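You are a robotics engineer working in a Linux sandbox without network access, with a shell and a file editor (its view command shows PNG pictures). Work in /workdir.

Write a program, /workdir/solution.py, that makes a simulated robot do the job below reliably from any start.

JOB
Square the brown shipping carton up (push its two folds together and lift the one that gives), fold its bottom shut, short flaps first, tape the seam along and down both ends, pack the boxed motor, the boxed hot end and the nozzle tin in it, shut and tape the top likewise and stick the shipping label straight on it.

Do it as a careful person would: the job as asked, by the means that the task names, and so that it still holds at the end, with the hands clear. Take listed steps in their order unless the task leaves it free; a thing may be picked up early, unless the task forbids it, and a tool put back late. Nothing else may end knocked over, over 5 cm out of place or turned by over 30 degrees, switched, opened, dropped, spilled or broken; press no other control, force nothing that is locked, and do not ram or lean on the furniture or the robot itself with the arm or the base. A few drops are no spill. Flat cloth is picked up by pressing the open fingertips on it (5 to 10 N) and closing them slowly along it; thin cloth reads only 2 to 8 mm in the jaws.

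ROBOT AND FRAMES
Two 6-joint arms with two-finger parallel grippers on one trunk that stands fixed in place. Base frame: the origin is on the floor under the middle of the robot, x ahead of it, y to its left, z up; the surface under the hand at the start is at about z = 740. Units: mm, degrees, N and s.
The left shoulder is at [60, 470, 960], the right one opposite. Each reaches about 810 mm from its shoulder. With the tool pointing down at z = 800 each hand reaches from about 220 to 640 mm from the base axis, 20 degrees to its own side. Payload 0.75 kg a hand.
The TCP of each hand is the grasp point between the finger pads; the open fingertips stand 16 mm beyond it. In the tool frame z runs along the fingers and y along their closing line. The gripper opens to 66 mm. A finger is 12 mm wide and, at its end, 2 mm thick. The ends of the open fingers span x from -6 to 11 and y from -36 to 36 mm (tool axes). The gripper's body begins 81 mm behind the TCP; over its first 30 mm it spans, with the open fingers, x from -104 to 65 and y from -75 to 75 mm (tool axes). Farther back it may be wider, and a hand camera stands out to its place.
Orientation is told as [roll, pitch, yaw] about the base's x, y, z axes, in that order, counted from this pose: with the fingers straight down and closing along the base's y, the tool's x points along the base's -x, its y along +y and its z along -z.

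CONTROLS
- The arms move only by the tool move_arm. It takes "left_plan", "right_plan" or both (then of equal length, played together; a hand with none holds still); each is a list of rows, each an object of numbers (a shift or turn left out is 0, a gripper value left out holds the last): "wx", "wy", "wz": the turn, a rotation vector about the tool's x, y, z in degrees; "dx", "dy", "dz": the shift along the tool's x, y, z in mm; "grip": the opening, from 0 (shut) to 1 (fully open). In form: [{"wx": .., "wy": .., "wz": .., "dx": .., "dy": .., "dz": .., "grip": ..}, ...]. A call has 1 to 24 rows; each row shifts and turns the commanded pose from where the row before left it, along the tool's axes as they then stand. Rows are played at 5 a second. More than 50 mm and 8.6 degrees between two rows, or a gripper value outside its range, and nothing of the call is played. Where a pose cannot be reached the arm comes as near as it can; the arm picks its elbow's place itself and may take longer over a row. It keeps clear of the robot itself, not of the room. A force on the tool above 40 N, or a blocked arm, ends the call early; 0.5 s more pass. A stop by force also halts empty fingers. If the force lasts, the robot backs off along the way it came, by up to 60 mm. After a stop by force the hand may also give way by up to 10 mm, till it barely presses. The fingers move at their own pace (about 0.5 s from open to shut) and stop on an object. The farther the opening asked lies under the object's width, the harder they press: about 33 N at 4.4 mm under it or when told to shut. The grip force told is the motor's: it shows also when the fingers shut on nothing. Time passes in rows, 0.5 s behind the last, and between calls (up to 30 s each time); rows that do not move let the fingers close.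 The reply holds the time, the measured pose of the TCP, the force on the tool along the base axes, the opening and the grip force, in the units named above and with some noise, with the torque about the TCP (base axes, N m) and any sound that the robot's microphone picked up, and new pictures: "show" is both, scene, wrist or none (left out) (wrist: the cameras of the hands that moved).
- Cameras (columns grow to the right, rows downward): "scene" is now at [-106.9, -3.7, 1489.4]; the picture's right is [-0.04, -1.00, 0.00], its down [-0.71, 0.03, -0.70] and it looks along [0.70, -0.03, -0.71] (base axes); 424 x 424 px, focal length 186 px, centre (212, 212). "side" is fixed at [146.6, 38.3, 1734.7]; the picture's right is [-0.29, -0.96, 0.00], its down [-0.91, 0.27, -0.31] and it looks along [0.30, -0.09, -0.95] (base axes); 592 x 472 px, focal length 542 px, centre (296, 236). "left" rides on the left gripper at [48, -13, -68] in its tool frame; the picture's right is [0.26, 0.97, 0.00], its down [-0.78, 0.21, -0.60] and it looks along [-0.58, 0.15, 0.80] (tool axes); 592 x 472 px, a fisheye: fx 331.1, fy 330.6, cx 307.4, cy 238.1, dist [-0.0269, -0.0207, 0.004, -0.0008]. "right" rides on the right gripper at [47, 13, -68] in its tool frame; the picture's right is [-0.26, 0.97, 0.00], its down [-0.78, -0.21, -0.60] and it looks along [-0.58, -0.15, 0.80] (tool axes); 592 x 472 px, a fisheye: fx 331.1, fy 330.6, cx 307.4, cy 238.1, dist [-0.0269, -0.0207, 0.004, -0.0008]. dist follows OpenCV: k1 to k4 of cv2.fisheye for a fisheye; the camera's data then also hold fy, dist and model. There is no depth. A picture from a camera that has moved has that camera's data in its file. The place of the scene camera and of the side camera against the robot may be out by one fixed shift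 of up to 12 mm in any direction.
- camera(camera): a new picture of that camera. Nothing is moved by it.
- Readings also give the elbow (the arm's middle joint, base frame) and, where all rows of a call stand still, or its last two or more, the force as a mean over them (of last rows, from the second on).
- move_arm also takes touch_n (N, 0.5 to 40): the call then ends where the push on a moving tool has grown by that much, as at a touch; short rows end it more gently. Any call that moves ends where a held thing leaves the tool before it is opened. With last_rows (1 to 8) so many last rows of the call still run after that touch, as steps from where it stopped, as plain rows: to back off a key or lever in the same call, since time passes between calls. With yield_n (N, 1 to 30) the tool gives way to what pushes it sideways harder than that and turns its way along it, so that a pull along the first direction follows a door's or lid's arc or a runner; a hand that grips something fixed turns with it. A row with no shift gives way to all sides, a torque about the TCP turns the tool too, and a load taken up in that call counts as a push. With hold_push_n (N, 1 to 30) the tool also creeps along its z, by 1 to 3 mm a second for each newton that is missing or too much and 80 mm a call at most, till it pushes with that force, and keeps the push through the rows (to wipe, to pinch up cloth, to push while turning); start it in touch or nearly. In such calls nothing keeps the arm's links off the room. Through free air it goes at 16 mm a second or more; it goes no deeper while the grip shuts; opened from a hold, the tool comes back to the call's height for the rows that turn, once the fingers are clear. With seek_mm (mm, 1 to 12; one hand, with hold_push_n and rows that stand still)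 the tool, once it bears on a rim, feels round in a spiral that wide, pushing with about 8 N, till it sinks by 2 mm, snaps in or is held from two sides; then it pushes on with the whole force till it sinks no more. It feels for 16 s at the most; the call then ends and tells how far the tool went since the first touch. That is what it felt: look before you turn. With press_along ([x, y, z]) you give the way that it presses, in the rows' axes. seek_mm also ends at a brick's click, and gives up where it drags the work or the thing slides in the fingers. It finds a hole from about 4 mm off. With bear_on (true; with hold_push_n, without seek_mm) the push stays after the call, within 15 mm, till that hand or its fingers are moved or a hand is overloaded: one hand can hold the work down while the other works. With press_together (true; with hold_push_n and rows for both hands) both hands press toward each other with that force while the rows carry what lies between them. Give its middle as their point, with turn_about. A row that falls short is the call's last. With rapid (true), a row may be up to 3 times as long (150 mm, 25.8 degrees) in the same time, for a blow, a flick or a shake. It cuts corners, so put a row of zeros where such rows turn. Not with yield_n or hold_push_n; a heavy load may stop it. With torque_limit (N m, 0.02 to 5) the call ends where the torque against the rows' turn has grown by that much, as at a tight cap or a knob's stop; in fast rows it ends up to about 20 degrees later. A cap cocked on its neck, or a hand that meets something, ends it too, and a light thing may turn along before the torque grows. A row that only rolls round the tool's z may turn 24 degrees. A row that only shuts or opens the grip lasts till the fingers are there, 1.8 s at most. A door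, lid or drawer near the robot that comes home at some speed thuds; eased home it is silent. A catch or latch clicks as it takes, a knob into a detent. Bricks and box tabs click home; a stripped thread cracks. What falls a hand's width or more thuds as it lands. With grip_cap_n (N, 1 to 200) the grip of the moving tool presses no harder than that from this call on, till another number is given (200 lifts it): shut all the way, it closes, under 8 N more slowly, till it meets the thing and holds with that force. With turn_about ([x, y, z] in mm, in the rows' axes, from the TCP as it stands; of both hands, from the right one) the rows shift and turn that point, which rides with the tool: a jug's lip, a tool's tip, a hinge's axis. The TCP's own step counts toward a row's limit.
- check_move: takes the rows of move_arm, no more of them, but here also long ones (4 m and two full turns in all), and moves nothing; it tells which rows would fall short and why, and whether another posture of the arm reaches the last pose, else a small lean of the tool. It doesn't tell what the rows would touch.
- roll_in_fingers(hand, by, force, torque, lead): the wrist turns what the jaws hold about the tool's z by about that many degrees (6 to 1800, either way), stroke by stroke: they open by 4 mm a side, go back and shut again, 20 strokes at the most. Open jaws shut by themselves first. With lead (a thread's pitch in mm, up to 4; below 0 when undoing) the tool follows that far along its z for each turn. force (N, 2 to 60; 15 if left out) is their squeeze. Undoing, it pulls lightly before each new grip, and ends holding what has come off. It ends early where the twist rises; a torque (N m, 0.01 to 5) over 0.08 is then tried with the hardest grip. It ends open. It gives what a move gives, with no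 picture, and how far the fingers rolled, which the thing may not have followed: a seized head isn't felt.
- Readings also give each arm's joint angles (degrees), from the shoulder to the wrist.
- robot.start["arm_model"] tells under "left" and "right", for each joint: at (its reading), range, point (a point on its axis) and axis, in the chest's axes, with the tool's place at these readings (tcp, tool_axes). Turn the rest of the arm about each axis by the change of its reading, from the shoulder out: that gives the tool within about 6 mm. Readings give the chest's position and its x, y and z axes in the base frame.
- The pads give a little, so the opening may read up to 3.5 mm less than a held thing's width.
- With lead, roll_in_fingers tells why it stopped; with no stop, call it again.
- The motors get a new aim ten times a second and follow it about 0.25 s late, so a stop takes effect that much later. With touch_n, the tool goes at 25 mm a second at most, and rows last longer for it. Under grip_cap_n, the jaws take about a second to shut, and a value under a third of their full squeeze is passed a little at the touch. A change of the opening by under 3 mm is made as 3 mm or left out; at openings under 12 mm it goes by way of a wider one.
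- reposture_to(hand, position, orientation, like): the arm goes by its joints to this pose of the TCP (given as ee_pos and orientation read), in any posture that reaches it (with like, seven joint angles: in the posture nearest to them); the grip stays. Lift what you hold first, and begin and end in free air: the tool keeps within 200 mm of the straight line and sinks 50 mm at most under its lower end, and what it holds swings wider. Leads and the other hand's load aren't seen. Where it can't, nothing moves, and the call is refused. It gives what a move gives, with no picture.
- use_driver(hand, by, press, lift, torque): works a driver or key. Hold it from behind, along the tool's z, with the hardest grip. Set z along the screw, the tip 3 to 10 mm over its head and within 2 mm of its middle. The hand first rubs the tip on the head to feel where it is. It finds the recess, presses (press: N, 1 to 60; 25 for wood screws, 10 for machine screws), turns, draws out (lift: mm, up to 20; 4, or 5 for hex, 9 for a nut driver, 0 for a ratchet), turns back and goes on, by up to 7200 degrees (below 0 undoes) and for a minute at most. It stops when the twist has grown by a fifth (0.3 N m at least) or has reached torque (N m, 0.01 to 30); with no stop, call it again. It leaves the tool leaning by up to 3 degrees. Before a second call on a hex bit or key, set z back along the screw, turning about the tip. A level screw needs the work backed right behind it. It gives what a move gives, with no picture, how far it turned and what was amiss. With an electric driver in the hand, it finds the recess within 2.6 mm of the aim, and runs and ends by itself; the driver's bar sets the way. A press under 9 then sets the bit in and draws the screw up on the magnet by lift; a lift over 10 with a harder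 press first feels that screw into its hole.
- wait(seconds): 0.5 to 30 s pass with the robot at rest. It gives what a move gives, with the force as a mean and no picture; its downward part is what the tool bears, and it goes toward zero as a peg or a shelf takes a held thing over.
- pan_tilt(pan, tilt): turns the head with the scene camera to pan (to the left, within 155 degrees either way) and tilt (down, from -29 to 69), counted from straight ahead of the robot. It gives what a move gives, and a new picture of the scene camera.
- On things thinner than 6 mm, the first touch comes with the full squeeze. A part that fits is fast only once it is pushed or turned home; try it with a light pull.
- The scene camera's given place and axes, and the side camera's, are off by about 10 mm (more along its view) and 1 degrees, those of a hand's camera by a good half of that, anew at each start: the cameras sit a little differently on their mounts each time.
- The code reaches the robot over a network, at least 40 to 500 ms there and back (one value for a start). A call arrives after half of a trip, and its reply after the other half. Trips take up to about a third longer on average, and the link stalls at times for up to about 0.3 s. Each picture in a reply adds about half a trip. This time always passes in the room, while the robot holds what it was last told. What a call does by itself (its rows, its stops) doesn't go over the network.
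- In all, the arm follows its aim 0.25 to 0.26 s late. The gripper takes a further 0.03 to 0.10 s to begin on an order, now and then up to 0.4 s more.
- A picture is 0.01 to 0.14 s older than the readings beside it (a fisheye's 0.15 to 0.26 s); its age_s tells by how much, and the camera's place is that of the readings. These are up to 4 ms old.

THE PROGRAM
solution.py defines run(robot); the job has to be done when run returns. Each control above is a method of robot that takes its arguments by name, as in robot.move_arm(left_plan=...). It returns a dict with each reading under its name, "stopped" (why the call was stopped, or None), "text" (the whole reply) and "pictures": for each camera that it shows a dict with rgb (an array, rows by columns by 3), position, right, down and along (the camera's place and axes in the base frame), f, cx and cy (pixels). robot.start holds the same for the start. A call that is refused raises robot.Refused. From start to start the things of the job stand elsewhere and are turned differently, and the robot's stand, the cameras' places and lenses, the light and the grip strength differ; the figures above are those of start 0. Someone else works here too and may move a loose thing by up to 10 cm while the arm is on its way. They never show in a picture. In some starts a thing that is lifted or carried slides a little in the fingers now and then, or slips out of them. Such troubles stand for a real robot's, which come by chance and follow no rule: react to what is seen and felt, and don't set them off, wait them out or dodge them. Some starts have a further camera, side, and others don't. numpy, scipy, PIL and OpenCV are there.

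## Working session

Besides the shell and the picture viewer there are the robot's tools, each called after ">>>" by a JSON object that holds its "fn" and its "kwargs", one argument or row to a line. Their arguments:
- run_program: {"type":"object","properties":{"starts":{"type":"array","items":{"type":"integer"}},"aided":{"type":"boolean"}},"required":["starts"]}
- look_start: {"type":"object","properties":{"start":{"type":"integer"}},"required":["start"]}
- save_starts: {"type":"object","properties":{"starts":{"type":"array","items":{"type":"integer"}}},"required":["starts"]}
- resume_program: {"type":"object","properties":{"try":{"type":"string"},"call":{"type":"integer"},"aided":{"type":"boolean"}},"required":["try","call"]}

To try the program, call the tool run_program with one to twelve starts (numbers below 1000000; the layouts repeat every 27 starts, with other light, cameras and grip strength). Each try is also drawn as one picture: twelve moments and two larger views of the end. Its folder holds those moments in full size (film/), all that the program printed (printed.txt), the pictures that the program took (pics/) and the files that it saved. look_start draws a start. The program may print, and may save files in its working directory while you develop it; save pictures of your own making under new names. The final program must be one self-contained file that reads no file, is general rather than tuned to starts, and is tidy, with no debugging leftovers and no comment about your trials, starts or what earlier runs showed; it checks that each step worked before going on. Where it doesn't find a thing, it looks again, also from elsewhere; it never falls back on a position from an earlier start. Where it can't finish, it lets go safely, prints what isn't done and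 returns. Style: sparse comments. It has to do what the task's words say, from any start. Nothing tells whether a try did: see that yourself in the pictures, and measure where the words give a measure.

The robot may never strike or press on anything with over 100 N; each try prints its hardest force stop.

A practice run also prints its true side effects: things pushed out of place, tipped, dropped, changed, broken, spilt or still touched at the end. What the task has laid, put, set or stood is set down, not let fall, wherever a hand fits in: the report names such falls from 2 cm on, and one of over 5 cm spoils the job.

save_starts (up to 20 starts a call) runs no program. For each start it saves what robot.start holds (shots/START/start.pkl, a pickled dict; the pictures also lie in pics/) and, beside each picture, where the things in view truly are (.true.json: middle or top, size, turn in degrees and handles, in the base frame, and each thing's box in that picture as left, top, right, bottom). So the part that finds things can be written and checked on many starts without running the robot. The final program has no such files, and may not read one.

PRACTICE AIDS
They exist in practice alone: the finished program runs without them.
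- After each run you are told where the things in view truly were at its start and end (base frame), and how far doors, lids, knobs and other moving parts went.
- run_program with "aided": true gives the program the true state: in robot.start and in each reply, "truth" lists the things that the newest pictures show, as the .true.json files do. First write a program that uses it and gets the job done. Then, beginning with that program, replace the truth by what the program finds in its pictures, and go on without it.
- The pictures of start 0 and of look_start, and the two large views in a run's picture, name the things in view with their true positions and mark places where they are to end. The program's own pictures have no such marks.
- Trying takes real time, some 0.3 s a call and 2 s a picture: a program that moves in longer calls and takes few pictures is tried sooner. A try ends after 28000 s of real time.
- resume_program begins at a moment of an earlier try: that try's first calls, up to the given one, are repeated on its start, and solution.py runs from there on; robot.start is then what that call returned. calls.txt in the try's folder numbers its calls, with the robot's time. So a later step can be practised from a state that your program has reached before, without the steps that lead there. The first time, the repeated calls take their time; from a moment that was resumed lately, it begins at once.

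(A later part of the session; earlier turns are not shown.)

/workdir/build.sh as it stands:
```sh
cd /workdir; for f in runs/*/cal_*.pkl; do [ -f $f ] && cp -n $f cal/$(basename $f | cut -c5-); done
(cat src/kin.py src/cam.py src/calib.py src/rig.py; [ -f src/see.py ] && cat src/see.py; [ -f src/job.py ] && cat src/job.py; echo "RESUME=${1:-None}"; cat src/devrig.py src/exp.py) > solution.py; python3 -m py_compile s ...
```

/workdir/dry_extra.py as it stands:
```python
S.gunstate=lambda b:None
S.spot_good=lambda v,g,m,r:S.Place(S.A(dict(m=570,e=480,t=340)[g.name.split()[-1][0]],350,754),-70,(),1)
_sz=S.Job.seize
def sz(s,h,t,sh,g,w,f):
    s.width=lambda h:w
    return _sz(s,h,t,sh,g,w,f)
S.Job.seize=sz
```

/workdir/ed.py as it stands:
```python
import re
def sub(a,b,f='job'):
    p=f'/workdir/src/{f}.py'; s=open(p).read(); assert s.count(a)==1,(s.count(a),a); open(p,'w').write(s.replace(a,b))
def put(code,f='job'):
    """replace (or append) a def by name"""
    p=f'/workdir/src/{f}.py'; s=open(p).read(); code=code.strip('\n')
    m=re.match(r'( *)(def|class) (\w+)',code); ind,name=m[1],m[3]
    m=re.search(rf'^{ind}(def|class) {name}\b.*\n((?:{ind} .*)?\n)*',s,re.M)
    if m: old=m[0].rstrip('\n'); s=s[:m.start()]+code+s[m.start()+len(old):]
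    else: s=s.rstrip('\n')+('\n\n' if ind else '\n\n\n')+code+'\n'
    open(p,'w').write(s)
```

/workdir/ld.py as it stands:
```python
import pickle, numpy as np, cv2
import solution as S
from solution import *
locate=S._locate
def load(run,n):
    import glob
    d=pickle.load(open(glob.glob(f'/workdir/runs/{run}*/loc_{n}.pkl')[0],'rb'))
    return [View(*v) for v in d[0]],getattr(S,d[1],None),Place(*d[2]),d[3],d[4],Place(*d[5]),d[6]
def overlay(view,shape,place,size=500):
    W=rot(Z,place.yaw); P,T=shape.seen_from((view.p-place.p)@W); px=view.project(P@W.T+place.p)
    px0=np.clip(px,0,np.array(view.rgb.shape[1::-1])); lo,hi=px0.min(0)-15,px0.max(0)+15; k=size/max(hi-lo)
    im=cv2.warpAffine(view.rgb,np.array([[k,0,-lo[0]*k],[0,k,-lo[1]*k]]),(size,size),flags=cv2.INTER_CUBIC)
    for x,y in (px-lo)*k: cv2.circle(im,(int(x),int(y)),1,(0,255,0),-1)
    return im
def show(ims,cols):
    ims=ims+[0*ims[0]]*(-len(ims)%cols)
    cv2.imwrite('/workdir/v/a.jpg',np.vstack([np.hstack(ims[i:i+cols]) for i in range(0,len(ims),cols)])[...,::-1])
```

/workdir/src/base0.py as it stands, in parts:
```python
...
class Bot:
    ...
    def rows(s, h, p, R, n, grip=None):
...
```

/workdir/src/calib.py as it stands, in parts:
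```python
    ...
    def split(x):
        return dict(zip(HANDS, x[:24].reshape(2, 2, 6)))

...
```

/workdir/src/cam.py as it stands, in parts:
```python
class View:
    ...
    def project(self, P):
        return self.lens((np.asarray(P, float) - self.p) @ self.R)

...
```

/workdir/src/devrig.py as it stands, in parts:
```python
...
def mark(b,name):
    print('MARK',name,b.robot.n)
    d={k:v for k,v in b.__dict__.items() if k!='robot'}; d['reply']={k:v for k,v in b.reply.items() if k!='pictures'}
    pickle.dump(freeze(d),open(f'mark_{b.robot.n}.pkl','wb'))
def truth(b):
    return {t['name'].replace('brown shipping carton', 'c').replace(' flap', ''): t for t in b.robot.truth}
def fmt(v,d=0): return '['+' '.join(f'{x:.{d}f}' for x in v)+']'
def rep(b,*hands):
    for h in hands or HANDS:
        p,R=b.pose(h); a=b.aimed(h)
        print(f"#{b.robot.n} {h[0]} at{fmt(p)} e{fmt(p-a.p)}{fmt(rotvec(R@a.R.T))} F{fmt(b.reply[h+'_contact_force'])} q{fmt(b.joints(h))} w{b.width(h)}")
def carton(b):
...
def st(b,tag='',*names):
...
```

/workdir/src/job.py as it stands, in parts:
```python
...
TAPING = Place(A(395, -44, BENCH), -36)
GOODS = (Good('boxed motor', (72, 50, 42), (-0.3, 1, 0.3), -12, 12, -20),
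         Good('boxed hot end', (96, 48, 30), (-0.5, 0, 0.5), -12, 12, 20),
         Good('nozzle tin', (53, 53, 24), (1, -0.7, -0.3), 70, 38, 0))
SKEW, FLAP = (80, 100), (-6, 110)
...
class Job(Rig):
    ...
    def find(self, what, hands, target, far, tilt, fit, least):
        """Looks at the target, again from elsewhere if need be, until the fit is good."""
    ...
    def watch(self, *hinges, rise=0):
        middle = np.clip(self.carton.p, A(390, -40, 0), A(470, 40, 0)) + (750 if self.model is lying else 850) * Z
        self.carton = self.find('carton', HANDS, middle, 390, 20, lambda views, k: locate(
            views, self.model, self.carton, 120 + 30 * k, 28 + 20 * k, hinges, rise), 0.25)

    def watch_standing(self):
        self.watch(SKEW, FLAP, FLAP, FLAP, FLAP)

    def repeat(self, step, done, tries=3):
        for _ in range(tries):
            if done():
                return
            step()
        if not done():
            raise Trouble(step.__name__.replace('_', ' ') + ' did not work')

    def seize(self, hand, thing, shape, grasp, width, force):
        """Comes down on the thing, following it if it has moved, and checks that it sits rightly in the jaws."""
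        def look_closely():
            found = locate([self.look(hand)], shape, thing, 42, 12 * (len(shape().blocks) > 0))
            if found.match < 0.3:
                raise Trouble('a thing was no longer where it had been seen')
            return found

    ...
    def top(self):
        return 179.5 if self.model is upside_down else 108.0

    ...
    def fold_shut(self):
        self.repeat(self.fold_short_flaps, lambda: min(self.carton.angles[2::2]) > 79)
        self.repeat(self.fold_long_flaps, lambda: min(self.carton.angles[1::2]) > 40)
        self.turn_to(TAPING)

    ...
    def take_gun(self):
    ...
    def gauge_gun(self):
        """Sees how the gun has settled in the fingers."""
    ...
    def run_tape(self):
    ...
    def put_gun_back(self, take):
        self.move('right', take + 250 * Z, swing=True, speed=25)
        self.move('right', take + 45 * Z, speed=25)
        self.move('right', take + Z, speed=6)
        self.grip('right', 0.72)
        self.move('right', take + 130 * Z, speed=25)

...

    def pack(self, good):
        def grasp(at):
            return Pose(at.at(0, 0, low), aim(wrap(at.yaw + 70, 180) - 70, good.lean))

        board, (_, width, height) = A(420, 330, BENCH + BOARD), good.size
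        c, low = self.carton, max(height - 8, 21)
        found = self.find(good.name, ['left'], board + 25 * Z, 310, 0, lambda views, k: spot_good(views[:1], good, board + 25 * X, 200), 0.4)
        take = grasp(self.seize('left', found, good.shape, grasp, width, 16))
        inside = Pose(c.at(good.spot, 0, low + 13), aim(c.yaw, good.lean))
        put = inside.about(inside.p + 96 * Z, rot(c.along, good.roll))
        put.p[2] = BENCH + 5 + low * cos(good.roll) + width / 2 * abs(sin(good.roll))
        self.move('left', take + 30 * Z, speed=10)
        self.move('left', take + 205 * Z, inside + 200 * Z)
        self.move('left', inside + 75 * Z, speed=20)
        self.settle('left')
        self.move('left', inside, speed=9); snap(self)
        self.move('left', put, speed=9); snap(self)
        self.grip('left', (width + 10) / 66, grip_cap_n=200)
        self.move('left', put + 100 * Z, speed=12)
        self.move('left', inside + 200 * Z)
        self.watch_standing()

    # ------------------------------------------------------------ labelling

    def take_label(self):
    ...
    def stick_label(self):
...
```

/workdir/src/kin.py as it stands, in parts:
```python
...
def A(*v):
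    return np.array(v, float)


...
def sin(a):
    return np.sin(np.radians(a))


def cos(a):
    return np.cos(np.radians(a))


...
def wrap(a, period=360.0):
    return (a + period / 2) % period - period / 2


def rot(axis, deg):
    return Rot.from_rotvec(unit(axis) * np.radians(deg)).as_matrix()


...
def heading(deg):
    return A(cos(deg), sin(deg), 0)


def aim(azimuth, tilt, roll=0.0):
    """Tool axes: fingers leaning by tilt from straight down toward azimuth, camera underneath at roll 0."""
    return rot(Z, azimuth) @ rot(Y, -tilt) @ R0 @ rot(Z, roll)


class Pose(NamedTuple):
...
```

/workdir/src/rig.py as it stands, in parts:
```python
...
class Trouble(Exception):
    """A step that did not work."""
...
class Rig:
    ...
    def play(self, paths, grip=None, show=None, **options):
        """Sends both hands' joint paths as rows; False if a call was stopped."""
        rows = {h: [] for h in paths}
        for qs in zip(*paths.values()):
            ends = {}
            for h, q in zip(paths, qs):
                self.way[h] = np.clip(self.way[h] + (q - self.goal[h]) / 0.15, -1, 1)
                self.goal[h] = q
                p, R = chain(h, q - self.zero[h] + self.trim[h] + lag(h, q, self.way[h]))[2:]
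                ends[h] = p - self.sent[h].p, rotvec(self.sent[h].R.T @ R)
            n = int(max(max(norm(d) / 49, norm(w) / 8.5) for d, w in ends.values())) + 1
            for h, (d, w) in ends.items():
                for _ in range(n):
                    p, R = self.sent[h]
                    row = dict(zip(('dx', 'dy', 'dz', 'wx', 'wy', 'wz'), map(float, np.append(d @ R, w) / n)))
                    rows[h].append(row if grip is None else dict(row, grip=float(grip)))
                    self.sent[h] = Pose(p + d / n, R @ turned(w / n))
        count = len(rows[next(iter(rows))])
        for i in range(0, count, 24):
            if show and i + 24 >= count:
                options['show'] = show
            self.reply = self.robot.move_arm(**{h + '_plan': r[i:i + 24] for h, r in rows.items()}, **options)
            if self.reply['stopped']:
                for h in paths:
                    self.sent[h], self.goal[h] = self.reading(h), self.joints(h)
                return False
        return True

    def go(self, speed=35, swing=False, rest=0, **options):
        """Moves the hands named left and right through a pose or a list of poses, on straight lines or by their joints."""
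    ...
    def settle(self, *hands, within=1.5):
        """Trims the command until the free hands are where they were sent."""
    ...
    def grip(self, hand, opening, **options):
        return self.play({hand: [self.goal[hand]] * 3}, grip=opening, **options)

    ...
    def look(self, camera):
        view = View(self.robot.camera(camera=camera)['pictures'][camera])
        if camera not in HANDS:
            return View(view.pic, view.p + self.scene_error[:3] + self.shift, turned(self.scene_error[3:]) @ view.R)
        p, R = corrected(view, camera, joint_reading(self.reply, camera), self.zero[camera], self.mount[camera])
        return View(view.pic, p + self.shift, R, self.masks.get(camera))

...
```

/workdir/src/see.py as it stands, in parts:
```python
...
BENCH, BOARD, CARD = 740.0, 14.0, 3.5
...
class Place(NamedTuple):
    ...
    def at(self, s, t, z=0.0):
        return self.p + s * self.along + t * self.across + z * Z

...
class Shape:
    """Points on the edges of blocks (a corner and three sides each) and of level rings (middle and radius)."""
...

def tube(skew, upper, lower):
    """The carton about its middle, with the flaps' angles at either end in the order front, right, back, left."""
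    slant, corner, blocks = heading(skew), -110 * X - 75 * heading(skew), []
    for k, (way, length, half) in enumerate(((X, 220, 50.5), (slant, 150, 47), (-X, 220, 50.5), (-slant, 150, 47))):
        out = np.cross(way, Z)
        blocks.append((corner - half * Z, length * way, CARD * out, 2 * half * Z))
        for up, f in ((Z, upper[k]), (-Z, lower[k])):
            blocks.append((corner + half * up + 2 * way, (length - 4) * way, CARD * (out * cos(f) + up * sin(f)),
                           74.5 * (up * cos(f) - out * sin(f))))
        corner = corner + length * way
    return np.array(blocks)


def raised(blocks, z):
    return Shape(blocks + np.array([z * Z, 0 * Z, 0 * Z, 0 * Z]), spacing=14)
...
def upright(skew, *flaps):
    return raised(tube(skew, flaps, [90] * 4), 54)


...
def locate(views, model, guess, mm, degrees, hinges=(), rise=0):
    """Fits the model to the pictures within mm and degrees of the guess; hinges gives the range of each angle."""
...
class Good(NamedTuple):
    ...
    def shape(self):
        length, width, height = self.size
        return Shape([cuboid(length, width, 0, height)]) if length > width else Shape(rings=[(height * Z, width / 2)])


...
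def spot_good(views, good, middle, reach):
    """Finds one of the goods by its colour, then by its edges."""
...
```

View /workdir/v/a.jpg

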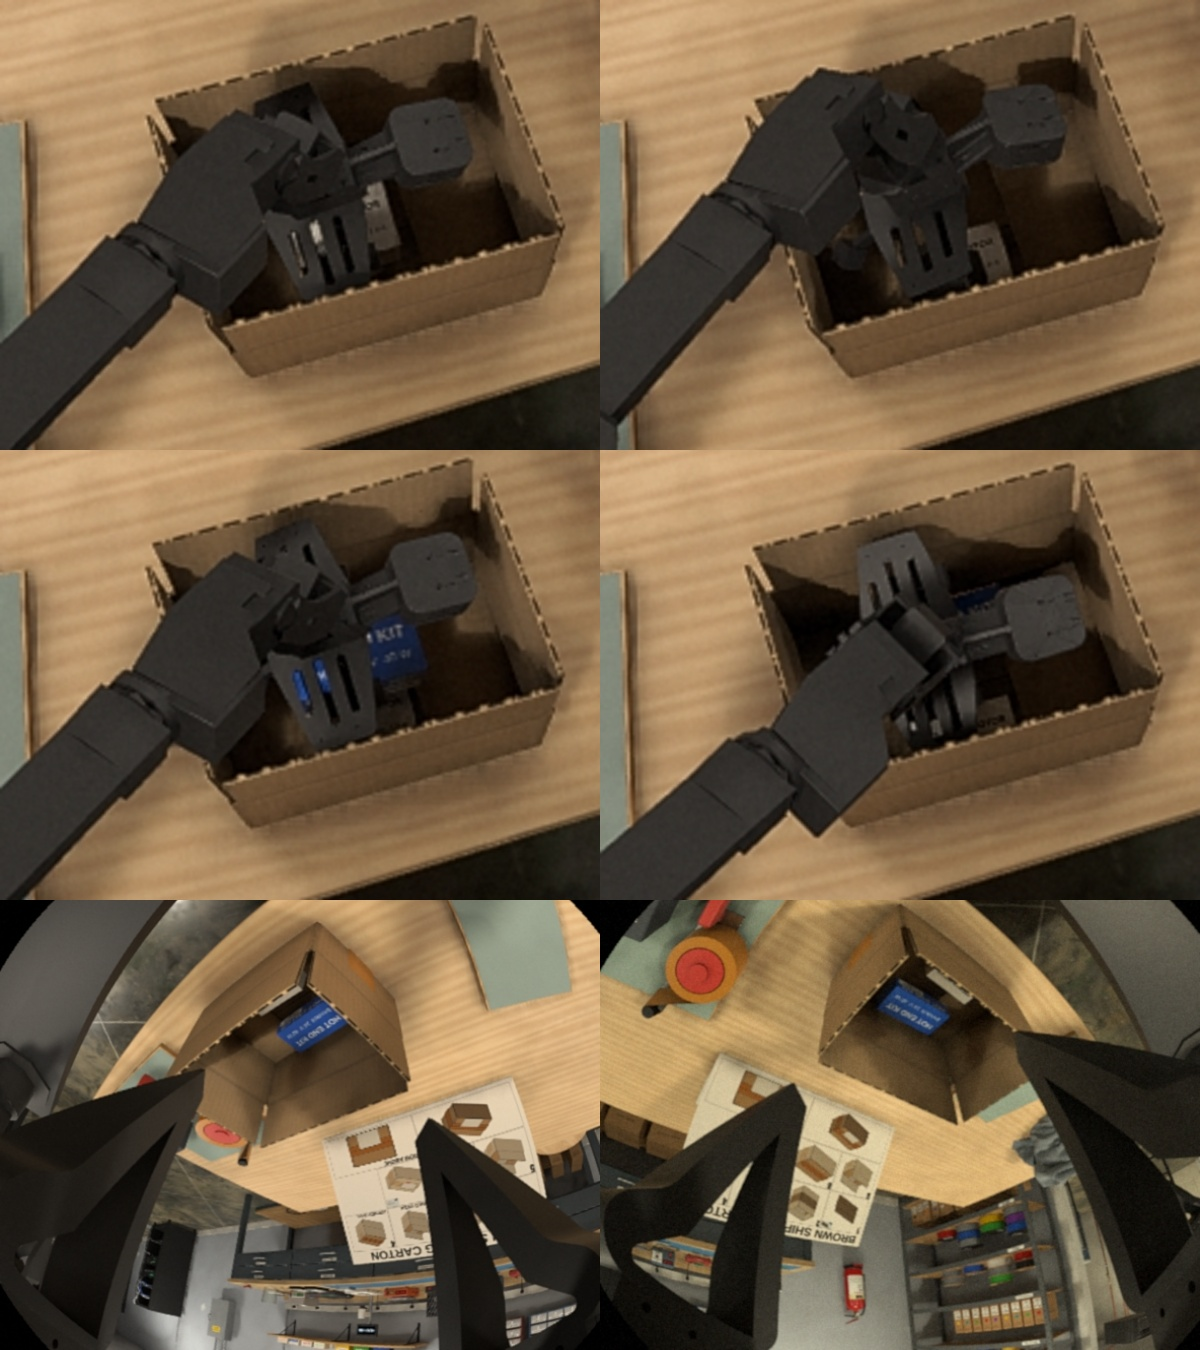

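```bash
cd /workdir; grep SEE runs/085*/printed.txt runs/086*/printed.txt | cut -c1-120; ls runs/085*/ runs/086*/ | grep loc
```

```text
runs/085_start0/printed.txt:#238 SEE shape [336 345 754] -80 [] m0.84
runs/085_start0/printed.txt:#247 SEE shape [354 322 754] -60 [] m0.49
runs/085_start0/printed.txt:#260 SEE shape [424 334 754] -104 [] m0.61
runs/085_start0/printed.txt:#269 SEE shape [425 334 754] -103 [] m0.55
runs/086_start0/printed.txt:#238 SEE shape [514 321 754] -94 [] m0.59
runs/086_start0/printed.txt:#244 SEE shape [516 319 754] -94 [] m0.59
runs/086_start0/printed.txt:#247 SEE shape [513 321 754] -94 [] m0.57
runs/086_start0/printed.txt:#260 SEE upright [399 13 740] -90 [92 2 1 -0 1] m0.35 T  bb=90 lb=90 rb=90 a=88 c[400 8 792]
runs/086_start0/printed.txt:#263 SEE shape [424 334 754] -103 [] m0.59
runs/086_start0/printed.txt:#268 SEE shape [472 324 754] -103 [] m0.55
runs/086_start0/printed.txt:#273 SEE shape [474 322 754] -103 [] m0.51
runs/086_start0/printed.txt:#276 SEE shape [472 324 754] -102 [] m0.59
runs/086_start0/printed.txt:#290 SEE upright [415 13 740] -91 [92 -3 2 1 -2] m0.34 T  lb=90 rb=90 a=88 c[416 8 792] l-93
runs/086_start0/printed.txt:#293 SEE shape [336 345 754] -80 [] m0.84
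runs/086_start0/printed.txt:#298 SEE shape [330 350 754] -80 [] m0.45
runs/086_start0/printed.txt:#301 SEE shape [331 348 754] -80 [] m0.52
runs/086_start0/printed.txt:#304 SEE shape [340 328 754] -80 [] m0.34
loc_238.pkl
loc_247.pkl
loc_260.pkl
loc_269.pkl
loc_238.pkl
loc_244.pkl
loc_247.pkl
loc_260.pkl
loc_263.pkl
loc_268.pkl
loc_273.pkl
loc_276.pkl
loc_290.pkl
loc_293.pkl
loc_298.pkl
loc_301.pkl
loc_304.pkl
```

```bash
cd /workdir && cat > /tmp/t.py <<'E'
from ld import *
ims=[]
sh=lambda:Shape(rings=[(24*Z,26.5)])
for n in (293,298,301,304):
    v,m,g,a,k,f,T=load('086',n)
    print([t['centre'] for t in T if 'tin' in t['name']], v[0].p.round())
    im=v[0].rgb.copy()
    for x,y in v[0].project(sh().P+A(336,345,754)): cv2.circle(im,(int(x),int(y)),1,(0,255,0),-1)
    ims.append(im)
show(ims,2)
E
PYTHONPATH=. python3 /tmp/t.py
```

```text
Traceback (most recent call last):
  File "/tmp/t.py", line 1, in <module>
    from ld import *
  File "/workdir/ld.py", line 1, in <module>
    import pickle, numpy as np, cv2
ModuleNotFoundError: No module named 'cv2'
```

View /workdir/v/a.jpg

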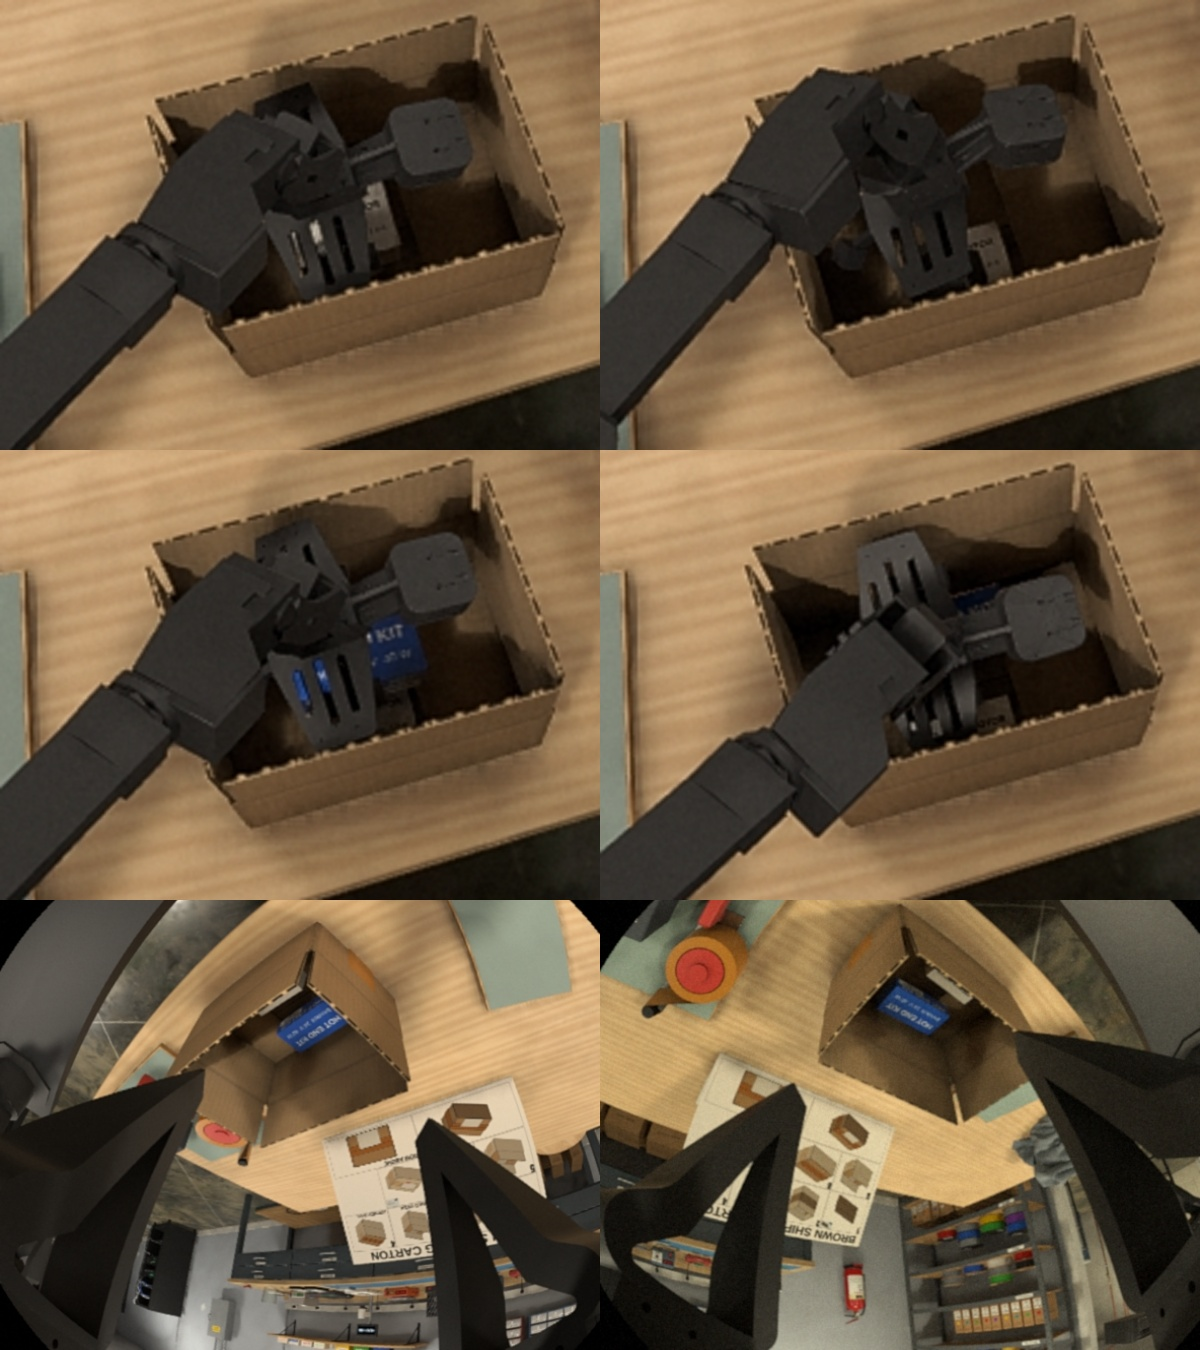

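```bash
cd /workdir && echo $PYTHONPATH; printf '#!/bin/sh\ncd /workdir; PYTHONPATH=/workdir:$PYTHONPATH exec python3 "$@"\n' > py; chmod +x py; ./py /tmp/t.py
```

```text
[[344.0, 342.0, 766.0]] [ 308.  374. 1070.]
[[344.0, 342.0, 766.0]] [305. 420. 836.]
[[344.0, 342.0, 766.0]] [299. 424. 836.]
[[338.0, 341.0, 766.0]] [302. 422. 797.]
```

View /workdir/v/a.jpg

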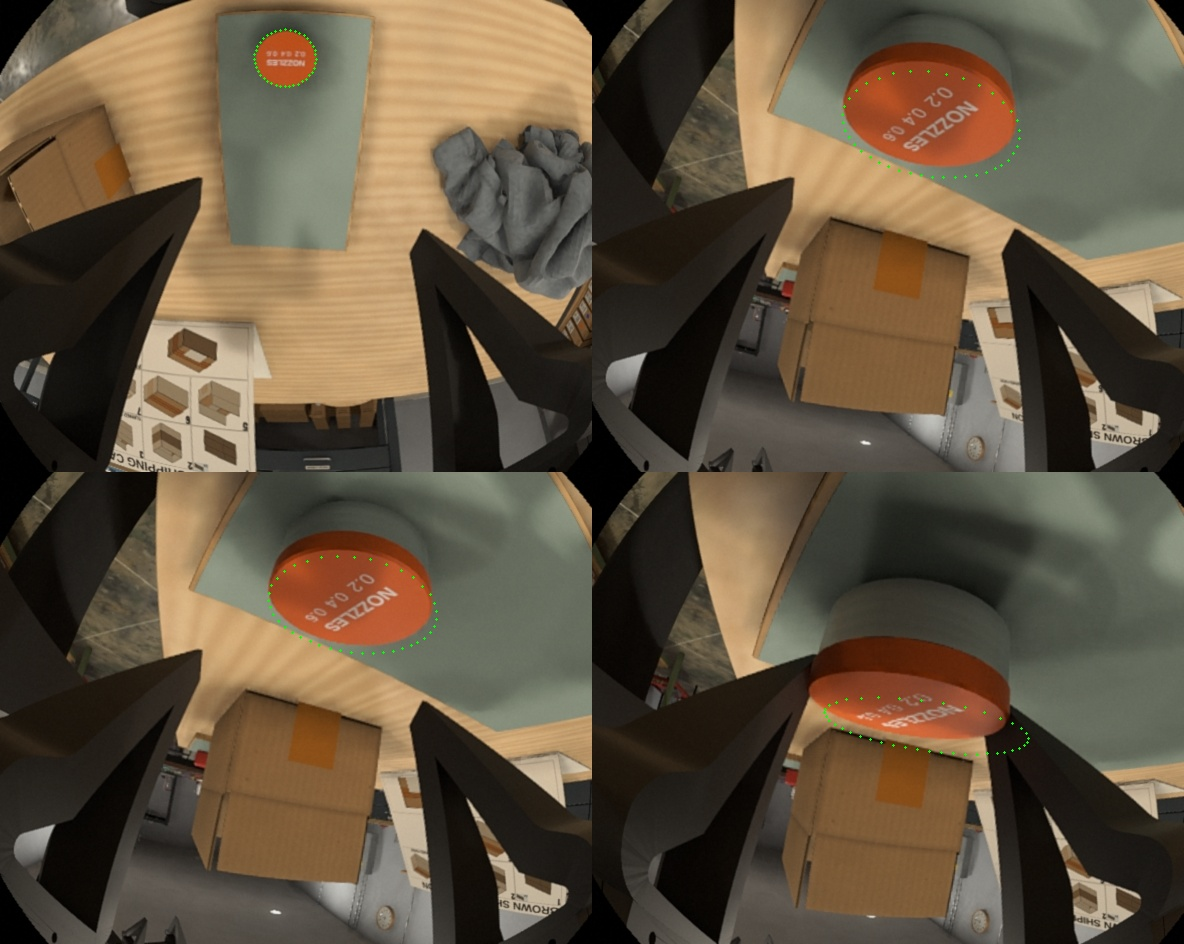

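```bash
cd /workdir && cat > /tmp/e.py <<'E'
from ed import *
sub("(-0.3, 1, 0.3), -12, 12, -20)","(-0.3, 1, 0.3), 15, 17, -20)")
sub("(-0.5, 0, 0.5), -12, 12, 20)","(-0.5, 0, 0.5), 20, 19, 20)")
sub("(1, -0.7, -0.3), 70, 38, 0)","(1, -0.7, -0.3), -58, -17, 0)")
put('''
    def pack(self, good):
        def grasp(at):
            return Pose(at.at(0, 0, low), aim(wrap(at.yaw + 70, 180) - 70, good.lean))

        def over(gap, roll=0):
            """The hand swung aside within the flaps, with the good's lowest edge that far above the carton's floor."""
            z = 2 * CARD + gap + low * cos(roll) + width / 2 * abs(sin(roll))
            return Pose(c.at(good.spot, 96 * sin(roll), z), rot(c.along, roll) @ aim(c.yaw, good.lean))

        board, (_, width, height) = A(420, 330, BENCH + BOARD), good.size
        c, low = self.carton, max(height - 8, 21)
        found = self.find(good.name, ['left'], board + 25 * Z, 310, 0, lambda views, k: spot_good(views[:1], good, board + 25 * X, 200), 0.4)
        take = grasp(self.seize('left', found, good.shape, grasp, width, 16))
        self.move('left', take + 30 * Z, speed=10)
        self.move('left', take + 205 * Z, over(205))
        self.move('left', over(85), speed=20)
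        self.settle('left')
        self.move('left', over(56), over(46, 0.45 * good.roll), over(-2, good.roll), speed=9, rest=1)
        self.grip('left', (width + 10) / 66, grip_cap_n=200)
        self.move('left', over(100, good.roll), speed=12)
        self.move('left', over(205))
        self.watch_standing()
''')
sub("found = locate([self.look(hand)], shape, thing, 42, 12 * (len(shape().blocks) > 0))","found = locate([self.look(hand)], shape, thing, 42, 12 * (len(shape().blocks) > 0), rise=1)")
E
./py /tmp/e.py; cat > src/exp.py <<'E'
def exp(b):
    go=b.move
    def move(h,*ps,**k):
        r=go(h,*ps,**k)
        if ps[-1].p[1]<100 and ps[-1].p[2]<900: rep(b,h); st(b)
    b.move=move
    try:
        for g in GOODS: b.pack(g); st(b,'',g.name)
    finally: del b.move
    mark(b,'packed')
    b.fold_shut(); mark(b,'shut')
E
sh build.sh "('084_start0',235)"; ./py dry.py pack
```

```text
pack:1071 left [570 350 818] [8 38 81 18 55 -72]
pack:1072 left [395 -2 986] [51 39 46 11 82 -38]
pack:1073 left [395 -2 866] [51 41 64 12 62 -43]
pack:1075 left [363 -3 786] [48 54 59 28 69 -48]
pack:1076 left [363 -3 786] [48 54 59 28 69 -48]
pack:1077 left [363 -3 888] [48 46 53 26 81 -42]
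pack:1078 left [395 -2 986] [51 39 46 11 82 -38]
pack:1071 left [480 350 806] [8 25 107 26 41 -80]
pack:1072 left [395 -7 974] [51 38 50 12 77 -39]
pack:1073 left [395 -7 854] [51 42 66 14 58 -44]
pack:1075 left [428 -7 774] [54 47 76 -8 31 -33]
pack:1076 left [428 -7 774] [54 47 76 -8 31 -33]
pack:1077 left [428 -7 876] [54 37 72 -6 44 -36]
pack:1078 left [395 -7 974] [51 38 50 12 77 -39]
pack:1071 left [340 350 805] [30 17 121 -13 56 -31]
FAIL Trouble('the left hand cannot reach [394.  71. 973.]') ['exp:1241', 'pack:1072', 'move:1237', 'move:406', 'go:375', '<lambda>:396', 'reach:388']
dry ok
```

```bash
cd /workdir && cat > /tmp/e.py <<'E'
from ed import *
sub("self.move('left', take + 205 * Z, over(205))","self.move('left', take + 205 * Z, above)")
sub("self.move('left', over(205))","self.move('left', above)")
sub("        c, low = self.carton, max(height - 8, 21)\n","        c, low = self.carton, max(height - 8, 21)\n        above = Pose(c.at(good.spot / 2, 0, 212 + low), aim(c.yaw, 10))\n")
E
./py /tmp/e.py; sh build.sh "('084_start0',235)"; ./py dry.py pack | tail -12
```

```text
pack:1076 left [428 -7 774] [54 47 76 -8 31 -33]
pack:1077 left [428 -7 774] [54 47 76 -8 31 -33]
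pack:1078 left [428 -7 876] [54 37 72 -6 44 -36]
pack:1079 left [395 3 974] [52 44 38 6 90 -37]
pack:1072 left [340 350 805] [30 17 121 -13 56 -31]
pack:1073 left [395 42 973] [50 34 56 6 83 -40]
pack:1074 left [394 71 853] [54 51 48 -10 95 -35]
pack:1076 left [394 71 766] [54 58 52 -10 84 -33]
pack:1077 left [394 71 766] [54 58 52 -10 84 -33]
pack:1078 left [394 71 868] [54 51 46 -10 97 -36]
pack:1079 left [395 42 973] [50 34 56 6 83 -40]
dry ok
```

>>> {"fn": "resume_program", "kwargs": {
  "try": "084_start0",
  "call": 235,
  "aided": true
}}

```text
start 0: the program ran to its end; ended at 791 s after 163 calls; force stops 4, the hardest at 41 N; side effects: none; picture: runs/088_start0/film.png
truly, at the start (base frame, mm): brown shipping carton middle [442.0, 99.0, 742.0], turned -83.0 degrees; boxed motor middle [524.0, 314.0, 775.0], turned -95.0 degrees; brown shipping carton inside top [398.0, 94.0, 818.0], turned -83.0 degrees; boxed hot end middle [433.0, 330.0, 769.0], turned -104.0 degrees; nozzle tin middle [344.0, 342.0, 766.0], turned -100.0 degrees; shipping label middle [396.0, -428.0, 829.0], turned -93.0 degrees; brown shipping carton back bottom flap middle [373.0, -61.0, 751.0], turned to 0.0 degrees (shut 90.0, open 0.0); brown shipping carton back wall middle [461.0, -50.0, 751.0], turned to 178.0 degrees (shut 90.0, open 0.0); brown shipping carton front bottom flap middle [354.0, 88.0, 742.0], turned to 0.0 degrees (shut 90.0, open 0.0); brown shipping carton left bottom flap middle [354.0, 123.0, 748.0], turned to 0.0 degrees (shut 90.0, open 0.0); brown shipping carton back top flap middle [550.0, -38.0, 751.0], turned to 0.0 degrees (shut 90.0, open 0.0); red tape gun middle [466.0, -283.0, 783.0], turned -1.0 degrees; order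 board middle [435.0, 330.0, 747.0], turned -100.0 degrees; brown shipping carton left wall middle [438.0, 134.0, 748.0], turned to 2.0 degrees (shut 90.0, open 0.0); brown shipping carton front top flap middle [531.0, 110.0, 742.0], turned to 0.0 degrees (shut 90.0, open 0.0); brown shipping carton left top flap middle [522.0, 145.0, 748.0], turned to 0.0 degrees (shut 90.0, open 0.0)
truly, at the end (base frame, mm): brown shipping carton middle [478.0, 27.0, 792.0], turned -40.0 degrees; boxed motor middle [402.0, -70.0, 767.0], turned -34.0 degrees; brown shipping carton inside top [429.0, -32.0, 748.0], turned -40.0 degrees; boxed hot end middle [469.0, -9.0, 761.0], turned -37.0 degrees; nozzle tin middle [375.0, 0.0, 759.0], turned -67.0 degrees; shipping label middle [396.0, -428.0, 829.0], turned -93.0 degrees; brown shipping carton back top flap middle [378.0, -87.0, 881.0], turned to 3.6 degrees (shut 90.0, open 0.0); brown shipping carton left top flap middle [370.0, 16.0, 841.0], turned to 87.3 degrees (shut 90.0, open 0.0); brown shipping carton front top flap middle [476.0, 25.0, 881.0], turned to 3.8 degrees (shut 90.0, open 0.0); brown shipping carton left wall middle [341.0, 41.0, 792.0], turned to 91.4 degrees (shut 90.0, open 0.0); brown shipping carton right top flap middle [485.0, -79.0, 849.0], turned to 74.5 degrees (shut 90.0, open 0.0); brown shipping carton back wall middle [376.0, -89.0, 792.0], turned to 88.6 degrees (shut 90.0, open 0.0); brown shipping carton left bottom flap middle [370.0, 16.0, 745.0], turned to 89.7 degrees (shut 90.0, open 0.0); red tape gun middle [471.0, -286.0, 783.0], turned -1.0 degrees; brown shipping carton right wall middle [513.0, -103.0, 792.0], turned to 91.4 degrees (shut 90.0, open 0.0); brown shipping carton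 back bottom flap middle [401.0, -59.0, 742.0], turned to 90.0 degrees (shut 90.0, open 0.0)
truly, parts that move: brown shipping carton back bottom flap turns from 90 (shut) to 0 (open) degrees: 0 at the start, 0 to 90.2 on the way, 90 at the end; brown shipping carton back wall turns from 90 (shut) to 0 (open) degrees: 178 at the start, 88.6 to 178 on the way, 88.6 at the end; brown shipping carton front bottom flap turns from 90 (shut) to 0 (open) degrees: 0 at the start, 0 to 90.2 on the way, 90 at the end; brown shipping carton left bottom flap turns from 90 (shut) to 0 (open) degrees: 0 at the start, 0 to 89.9 on the way, 89.7 at the end; brown shipping carton back top flap turns from 90 (shut) to 0 (open) degrees: 0 at the start, -3.3 to 15 on the way, 3.6 at the end; brown shipping carton left wall turns from 90 (shut) to 0 (open) degrees: 2 at the start, 2 to 91.4 on the way, 91.4 at the end; brown shipping carton front top flap turns from 90 (shut) to 0 (open) degrees: 0 at the start, -3.7 to 8.2 on the way, 3.8 at the end; brown shipping carton left top flap turns from 90 (shut) to 0 (open) degrees: 0 at the start, -1.2 to 152.3 on the way, 87.3 at the end
 hz1.00
 T  bb=90 lb=90 rb=90 a=88 c[399 10 792] l-92/0 hz1.00 | ot end [439 -10 761] y-90.0 t3
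#292 SEE shape [336 345 754] -80 [] m0.81
#297 SEE shape [336 345 750] -80 [] m0.79
#300 SEE shape [334 344 749] -80 [] m0.83
#303 l at[400 74 855] e[1 2 2][-0 -0 0] F[-10 13 -2] q[53 51 48 -10 94 -37] w51.9
 T  bb=90 fb=90 lb=90 rb=90 a=88 c[399 10 792] l-92/0 hz1.00
#305 l at[398 71 766] e[-0 -1 -0][0 -0 -0] F[2 -2 6] q[54 58 52 -11 84 -35] w51.9
 T  bb=90 fb=90 lb=90 rb=90 a=88 c[398 10 792] l-92/0 hz1.00
#307 l at[397 70 861] e[-2 -1 -7][1 0 -1] F[1 -2 -6] q[54 52 46 -10 97 -38] w62.9
 T  bb=90 fb=90 lb=90 rb=90 a=88 c[397 18 792] l-92/0 hz1.00
#312 SEE upright [396 22 740] -91 [92 -3 1 0 -2] m0.34 T  bb=90 lb=90 rb=90 a=88 c[397 18 792] l-92/0 hz1.00
 T  bb=90 lb=90 rb=90 a=88 c[397 18 792] l-92/0 hz1.00 | le tin [399 76 759] y-111.0 t0
MARK packed 312
#327 SEE upright [393 22 740] -91 [92 -3 72 -1 88] m0.36 T  bb=90 lb=90 lt=81 rb=90 rt=67 a=88 c[396 18 792] l-92/-0 hz1.00
#335 SEE upright [391 20 740] -90 [92 -3 79 0 92] m0.35 T  bb=90 lb=90 lt=86 rb=90 rt=71 a=88 c[393 17 792] l-92/-0 hz1.00
#343 SEE upright [389 20 740] -90 [92 -4 81 0 92] m0.35 T  bb=90 lb=90 lt=88 rb=90 rt=74 a=88 c[391 15 792] l-91/0 hz1.00
#352 SEE upright [402 -41 740] -46 [93 -1 79 -0 94] m0.38 T  fb=90 lb=90 lt=88 rt=74 a=88 c[403 -46 792] l-47/-0 hz1.00
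STOP 357 stopped in row 18 (right hand): the force on the tool passed its limit at 4
STOP 358 stopped in row 6 (left hand): the arm was blocked (hand on something outsid
#362 SEE upright [434 -16 740] -44 [91 1 78 5 94] m0.36 T  bb=90 ft=4 lb=90 lt=88 rt=74 a=90 c[436 -21 792] l-45/-0 hz1.00
#371 SEE upright [404 -41 740] -43 [90 1 78 5 94] m0.37 T  bb=90 ft=4 lb=90 lt=88 rt=74 a=90 c[405 -45 792] l-44/-0 hz1.00
STOP 375 stopped in row 17 (right hand): the force on the tool passed its limit at 4
#380 SEE upright [427 -22 740] -32 [90 2 76 5 92] m0.37 T  bb=90 ft=3 lb=90 lt=87 rt=74 a=91 c[430 -27 792] l-33/-0 hz1.00
#389 SEE upright [402 -45 740] -41 [89 2 78 3 93] m0.36 T  bb=90 ft=3 lb=90 lt=87 rt=74 a=91 c[404 -49 792] l-42/-0 hz1.00
STOP 393 stopped in row 17 (right hand): the force on the tool passed its limit at 4
STOP 394 stopped in row 5 (right hand): the force on the tool passed its limit at 40
#398 SEE upright [426 -26 740] -39 [89 3 80 7 94] m0.35 T  bb=90 bt=4 ft=4 lb=90 lt=87 rt=74 a=91 c[427 -31 792] l-40/-0 hz1.00
FAIL Trouble('fold long flaps did not work') ['exp:1245', 'fold_shut:935', 'repeat:749']
MARK end 398
```

```bash
cd /workdir; head -28 runs/088*/printed.txt | cut -c1-140; grep -n "SEE\|MARK" runs/080*/printed.txt | cut -c1-150;  grep -n "SEE\|MARK" runs/081*/printed.txt | cut -c1-150
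```

```text
#238 SEE shape [514 321 754] -94 [] m0.61
#243 SEE shape [516 319 752] -94 [] m0.84
#246 SEE shape [513 319 750] -94 [] m0.86
#249 l at[393 -0 864] e[-3 2 -2][1 0 -0] F[1 -2 2] q[51 41 65 12 62 -43] w49.6
 T  bb=90 fb=90 rb=90 a=88 c[397 8 792] l-91/0 hz1.00
#253 l at[365 -4 788] e[2 -1 3][-0 -0 -1] F[-10 12 3] q[48 54 59 28 70 -49] w49.6
 T  bb=90 fb=90 lb=90 rb=90 a=88 c[394 9 792] l-90/-0 hz1.00
#255 l at[363 -3 883] e[0 0 -5][1 0 -0] F[1 -2 -6] q[48 47 53 26 81 -42] w59.7
 T  bb=90 fb=90 rb=90 a=88 c[394 9 792] l-90/0 hz1.00
#260 SEE upright [393 13 740] -89 [93 -2 2 1 0] m0.34 T  bb=90 lb=90 rb=90 a=88 c[394 9 792] l-90/-0 hz1.00
 T  bb=90 lb=90 rb=90 a=88 c[394 9 792] l-90/-0 hz1.00 |  motor [356 -5 767] y-88.0 t3
#263 SEE shape [424 334 754] -104 [] m0.56
#269 SEE shape [474 322 750] -103 [] m0.78
#272 SEE shape [473 322 750] -103 [] m0.83
#275 SEE shape [469 324 750] -104 [] m0.88
#278 l at[391 -7 850] e[-3 0 -4][0 0 -0] F[1 -1 4] q[51 42 66 14 58 -44] w47.6
 T  bb=90 fb=90 lb=90 rb=90 a=88 c[394 9 792] l-90/-0 hz1.00
#282 l at[429 -10 785] e[2 -4 11][-1 -1 0] F[2 -2 9] q[54 46 76 -9 30 -32] w47.3
 T  bb=90 fb=90 ft=-4 lb=90 rb=90 a=88 c[399 9 792] l-92/-0 hz1.00
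#284 l at[426 -8 875] e[-1 -1 -1][-0 0 -0] F[1 -1 -6] q[54 37 73 -6 43 -35] w58.3
 T  bb=90 fb=90 rb=90 a=88 c[399 10 792] l-92/0 hz1.00
#289 SEE upright [398 14 740] -91 [92 -3 2 1 -0] m0.33 T  bb=90 lb=90 rb=90 a=88 c[399 10 792] l-92/0 hz1.00
 T  bb=90 lb=90 rb=90 a=88 c[399 10 792] l-92/0 hz1.00 | ot end [439 -10 761] y-90.0 t3
#292 SEE shape [336 345 754] -80 [] m0.81
#297 SEE shape [336 345 750] -80 [] m0.79
#300 SEE shape [334 344 749] -80 [] m0.83
#303 l at[400 74 855] e[1 2 2][-0 -0 0] F[-10 13 -2] q[53 51 48 -10 94 -37] w51.9
 T  bb=90 fb=90 lb=90 rb=90 a=88 c[399 10 792] l-92/0 hz1.00
9:#65 SEE upside_ [409 17 740] -90 [85 0 0 0 0] m0.32 T   a=86 c[410 11 866] l-91/0 hz-1.00
10:MARK square 65
20:#80 SEE upside_ [408 17 740] -92 [87 -4 98 0 98] m0.32 T  lb=94 rb=95 a=87 c[408 13 866] l-93/0 hz-1.00
27:#89 SEE upside_ [406 -38 740] -43 [88 -3 86 0 87] m0.37 T  lb=83 rb=82 a=87 c[407 -43 866] l-44/-0 hz-1.00
33:#100 SEE upside_ [354 -88 740] -36 [89 33 88 6 92] m0.35 T  bb=5 fb=32 ft=2 lb=88 rb=84 a=88 c[355 -93 866] l-36/-0 hz-1.00
39:#111 SEE upside_ [339 -100 740] -32 [89 51 88 44 93] m0.38 T  bb=42 fb=48 ft=2 lb=88 rb=88 a=88 c[339 -104 866] l-32/0 hz-1.00
46:#120 SEE upside_ [402 -43 740] -41 [89 52 91 42 92] m0.40 T  bb=42 fb=48 lb=89 rb=88 a=87 c[405 -47 866] l-42/-0 hz-1.00
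47:MARK end 120
1:#79 SEE upside_ [406 17 740] -92 [87 -6 99 1 98] m0.32 T  lb=94 rb=95 a=87 c[406 13 866] l-93/-0 hz-1.00
2:#88 SEE upside_ [403 -38 740] -44 [88 -3 86 0 88] m0.37 T  lb=83 rb=82 a=87 c[404 -42 866] l-45/-0 hz-1.00
3:MARK short 88
19:#97 SEE upside_ [395 -41 740] -35 [89 50 92 47 92] m0.35 T  bb=47 fb=48 lb=89 rb=89 a=88 c[398 -46 866] l-36/-0 hz-1.00
38:#106 SEE upside_ [405 -40 740] -41 [89 51 90 47 92] m0.42 T  bb=47 fb=47 lb=89 rb=89 a=87 c[407 -44 866] l-42/-0 hz-1.00
39:MARK end 106
```

```bash
cd /workdir && cat > /tmp/t.py <<'E'
from ld import *
import glob,collections
acc=collections.defaultdict(list)
class B: pass
for f in glob.glob('runs/08[0-8]*/loc_*.pkl'):
    d=pickle.load(open(f,'rb'))
    if d[1] not in('upright','upside_down'): continue
    b=B(); b.robot=B(); b.robot.truth=d[6]; T=truth(b)
    try: c,l,w,h,a=carton(b)
    except Exception: continue
    if abs(a-90)>4: continue
    acc[d[1]].append([c[2]])
    for n,t in T.items():
        if 'pivot' in t and 'wall' not in n:
            R=np.array([l,w,h]); p=R@(A(*t['pivot'])-c); m=R@(A(*t['centre'])-A(*t['pivot']))
            k=0 if ('left' in n or 'right' in n) else 1
            o,u=m[k]*np.sign(p[k]),m[2]*np.sign(p[2]); f_=t['now']
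            acc['short' if k==0 else 'long'].append([abs(p[k]),abs(p[2]),u*cos(f_)-o*sin(f_),o*cos(f_)+u*sin(f_)])
            sz=t['size']
            acc['size'+n.split()[1]].append(sorted(sz))
for k,v in acc.items(): print(k,len(v),np.mean(v,0).round(2))
E
./py /tmp/t.py
```

```text
Traceback (most recent call last):
  File "/tmp/t.py", line 19, in <module>
    sz=t['size']
       ~^^^^^^^^
KeyError: 'size'
```

```bash
cd /workdir && sed -i "/sz/d" /tmp/t.py; ./py /tmp/t.py
```

```text
upside_down 14 [866.31]
long 103 [76.86 50.55 38.13 -0.03]
short 114 [111.84  46.54  38.1    0.08]
upright 18 [792.31]
```

```bash
cd /workdir && cat > /tmp/e.py <<'E'
from ed import *
sub("(-0.3, 1, 0.3), 15, 17, -20)","(-0.3, 1, 0.3), 0, 14, -20)")
sub("(-0.5, 0, 0.5), 20, 19, 20)","(-0.5, 0, 0.5), 6, 16, 20)")
sub("(1, -0.7, -0.3), -58, -17, 0)","(1, -0.7, -0.3), -70, -24, 0)")
sub("return 179.5 if self.model is upside_down else 108.0","return 179.0 if self.model is upside_down else 105.0")
sub("(width + 10) / 66","(width + 7) / 66")
put('''
def tube(skew, upper, lower):
    """The carton about its middle, with the flaps' angles at either end in the order front, right, back, left."""
    slant, corner, blocks = heading(skew), -110 * X - 75 * heading(skew), []
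    for k, (way, length, half) in enumerate(((X, 220, 50.5), (slant, 150, 46.5), (-X, 220, 50.5), (-slant, 150, 46.5))):
        out = np.cross(way, Z)
        blocks.append((corner - half * Z, length * way, CARD * out, 2 * half * Z))
        for up, f in ((Z, upper[k]), (-Z, lower[k])):
            face = out * cos(f) + up * sin(f)
            blocks.append((corner + half * up + 2 * way + CARD / 2 * (out - face), (length - 4) * way, CARD * face,
                           75.8 * (up * cos(f) - out * sin(f))))
        corner = corner + length * way
    return np.array(blocks)
''','see')
sub("125.5)","126.3)",'see'); sub("[90] * 4), 54)","[90] * 4), 52.3)",'see')
E
./py /tmp/e.py; sh build.sh "('084_start0',235)"; ./py dry.py; cat > /tmp/t.py <<'E'
from ld import *
import time
for run,n in (('088',312),('088',327),('088',343),('088',362),('081',79),('081',88),('081',106)):
    v,m,g,a,k,f,T=load(run,n); t=time.time()
    r=locate(v,m,g,*a,**k)
    print(run,n,fmt(f.p,1),fmt(r.p,1),fmt(f.angles),fmt(r.angles),round(f.match,2),round(r.match,2),[(x['name'][22:-5],round(x['now'])) for x in T if 'now' in x and ('top' if run=='088' else 'bottom') in x['name']],round(time.time()-t,1))
E
./py /tmp/t.py
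```

```text
dry ok
088 312 [395.7 22.4 740.0] [396.3 21.9 740.0] [92 -3 1 0 -2] [92 -4 2 0 -2] 0.34 0.35 [('left top', -1), ('right top', 0), ('back top', -1), ('front top', -2)] 7.5
088 327 [393.3 22.3 740.0] [393.7 21.8 740.0] [92 -3 72 -1 88] [92 -3 70 -0 85] 0.36 0.39 [('back top', -2), ('left top', 81), ('right top', 67), ('front top', -1)] 9.2
088 343 [388.9 19.5 740.0] [389.2 19.2 740.0] [92 -4 81 0 92] [92 -4 78 -0 91] 0.35 0.4 [('back top', -2), ('left top', 88), ('right top', 74), ('front top', -1)] 9.1
088 362 [434.4 -15.5 740.0] [434.9 -15.8 740.0] [91 1 78 5 94] [90 1 75 5 92] 0.36 0.4 [('back top', 1), ('left top', 88), ('front top', 4), ('right top', 74)] 7.0
081 79 [405.6 16.8 740.0] [405.0 17.1 740.0] [87 -6 99 1 98] [87 -5 97 3 96] 0.32 0.33 [('front bottom', -2), ('right bottom', 95), ('left bottom', 94), ('back bottom', -1)] 9.3
081 88 [403.3 -37.5 740.0] [403.5 -37.5 740.0] [88 -3 86 0 88] [88 -2 85 1 87] 0.37 0.37 [('front bottom', -1), ('left bottom', 83), ('back bottom', -1), ('right bottom', 82)] 7.3
081 106 [404.8 -39.5 740.0] [404.4 -39.4 740.0] [89 51 90 47 92] [89 51 89 47 90] 0.42 0.39 [('front bottom', 47), ('left bottom', 89), ('back bottom', 47), ('right bottom', 89)] 7.0
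```

```bash
cd /workdir && cat > /tmp/e.py <<'E'
from ed import *
sub("""                return False
        return True

    def go(""","""                raise Trouble('an arm was ' + self.reply['stopped'])

    def go(""",'rig')
sub('''"""Sends both hands' joint paths as rows; False if a call was stopped."""''','''"""Sends both hands' joint paths as rows."""''','rig')
put('''
    def tape_seam(self):
        take = self.take_gun()
        self.gauge_gun()
        self.repeat(self.seat_gun, lambda: 24 < self.droop < 41)
        self.run_tape()
        self.put_gun_back(take)
        self.carton = self.carton._replace(angles=(90,) * 5)
        self.watch(SKEW)
''')
E
./py /tmp/e.py; cat > src/exp.py <<'E'
def exp(b):
    for g in GOODS: b.pack(g); st(b,'',g.name)
    mark(b,'packed')
    b.fold_shut(); mark(b,'shut')
    b.tape_seam(); mark(b,'taped')
    print(b.stick_label())
E
sh build.sh "('084_start0',235)"; ./py dry.py
```

```text
True
dry ok
```

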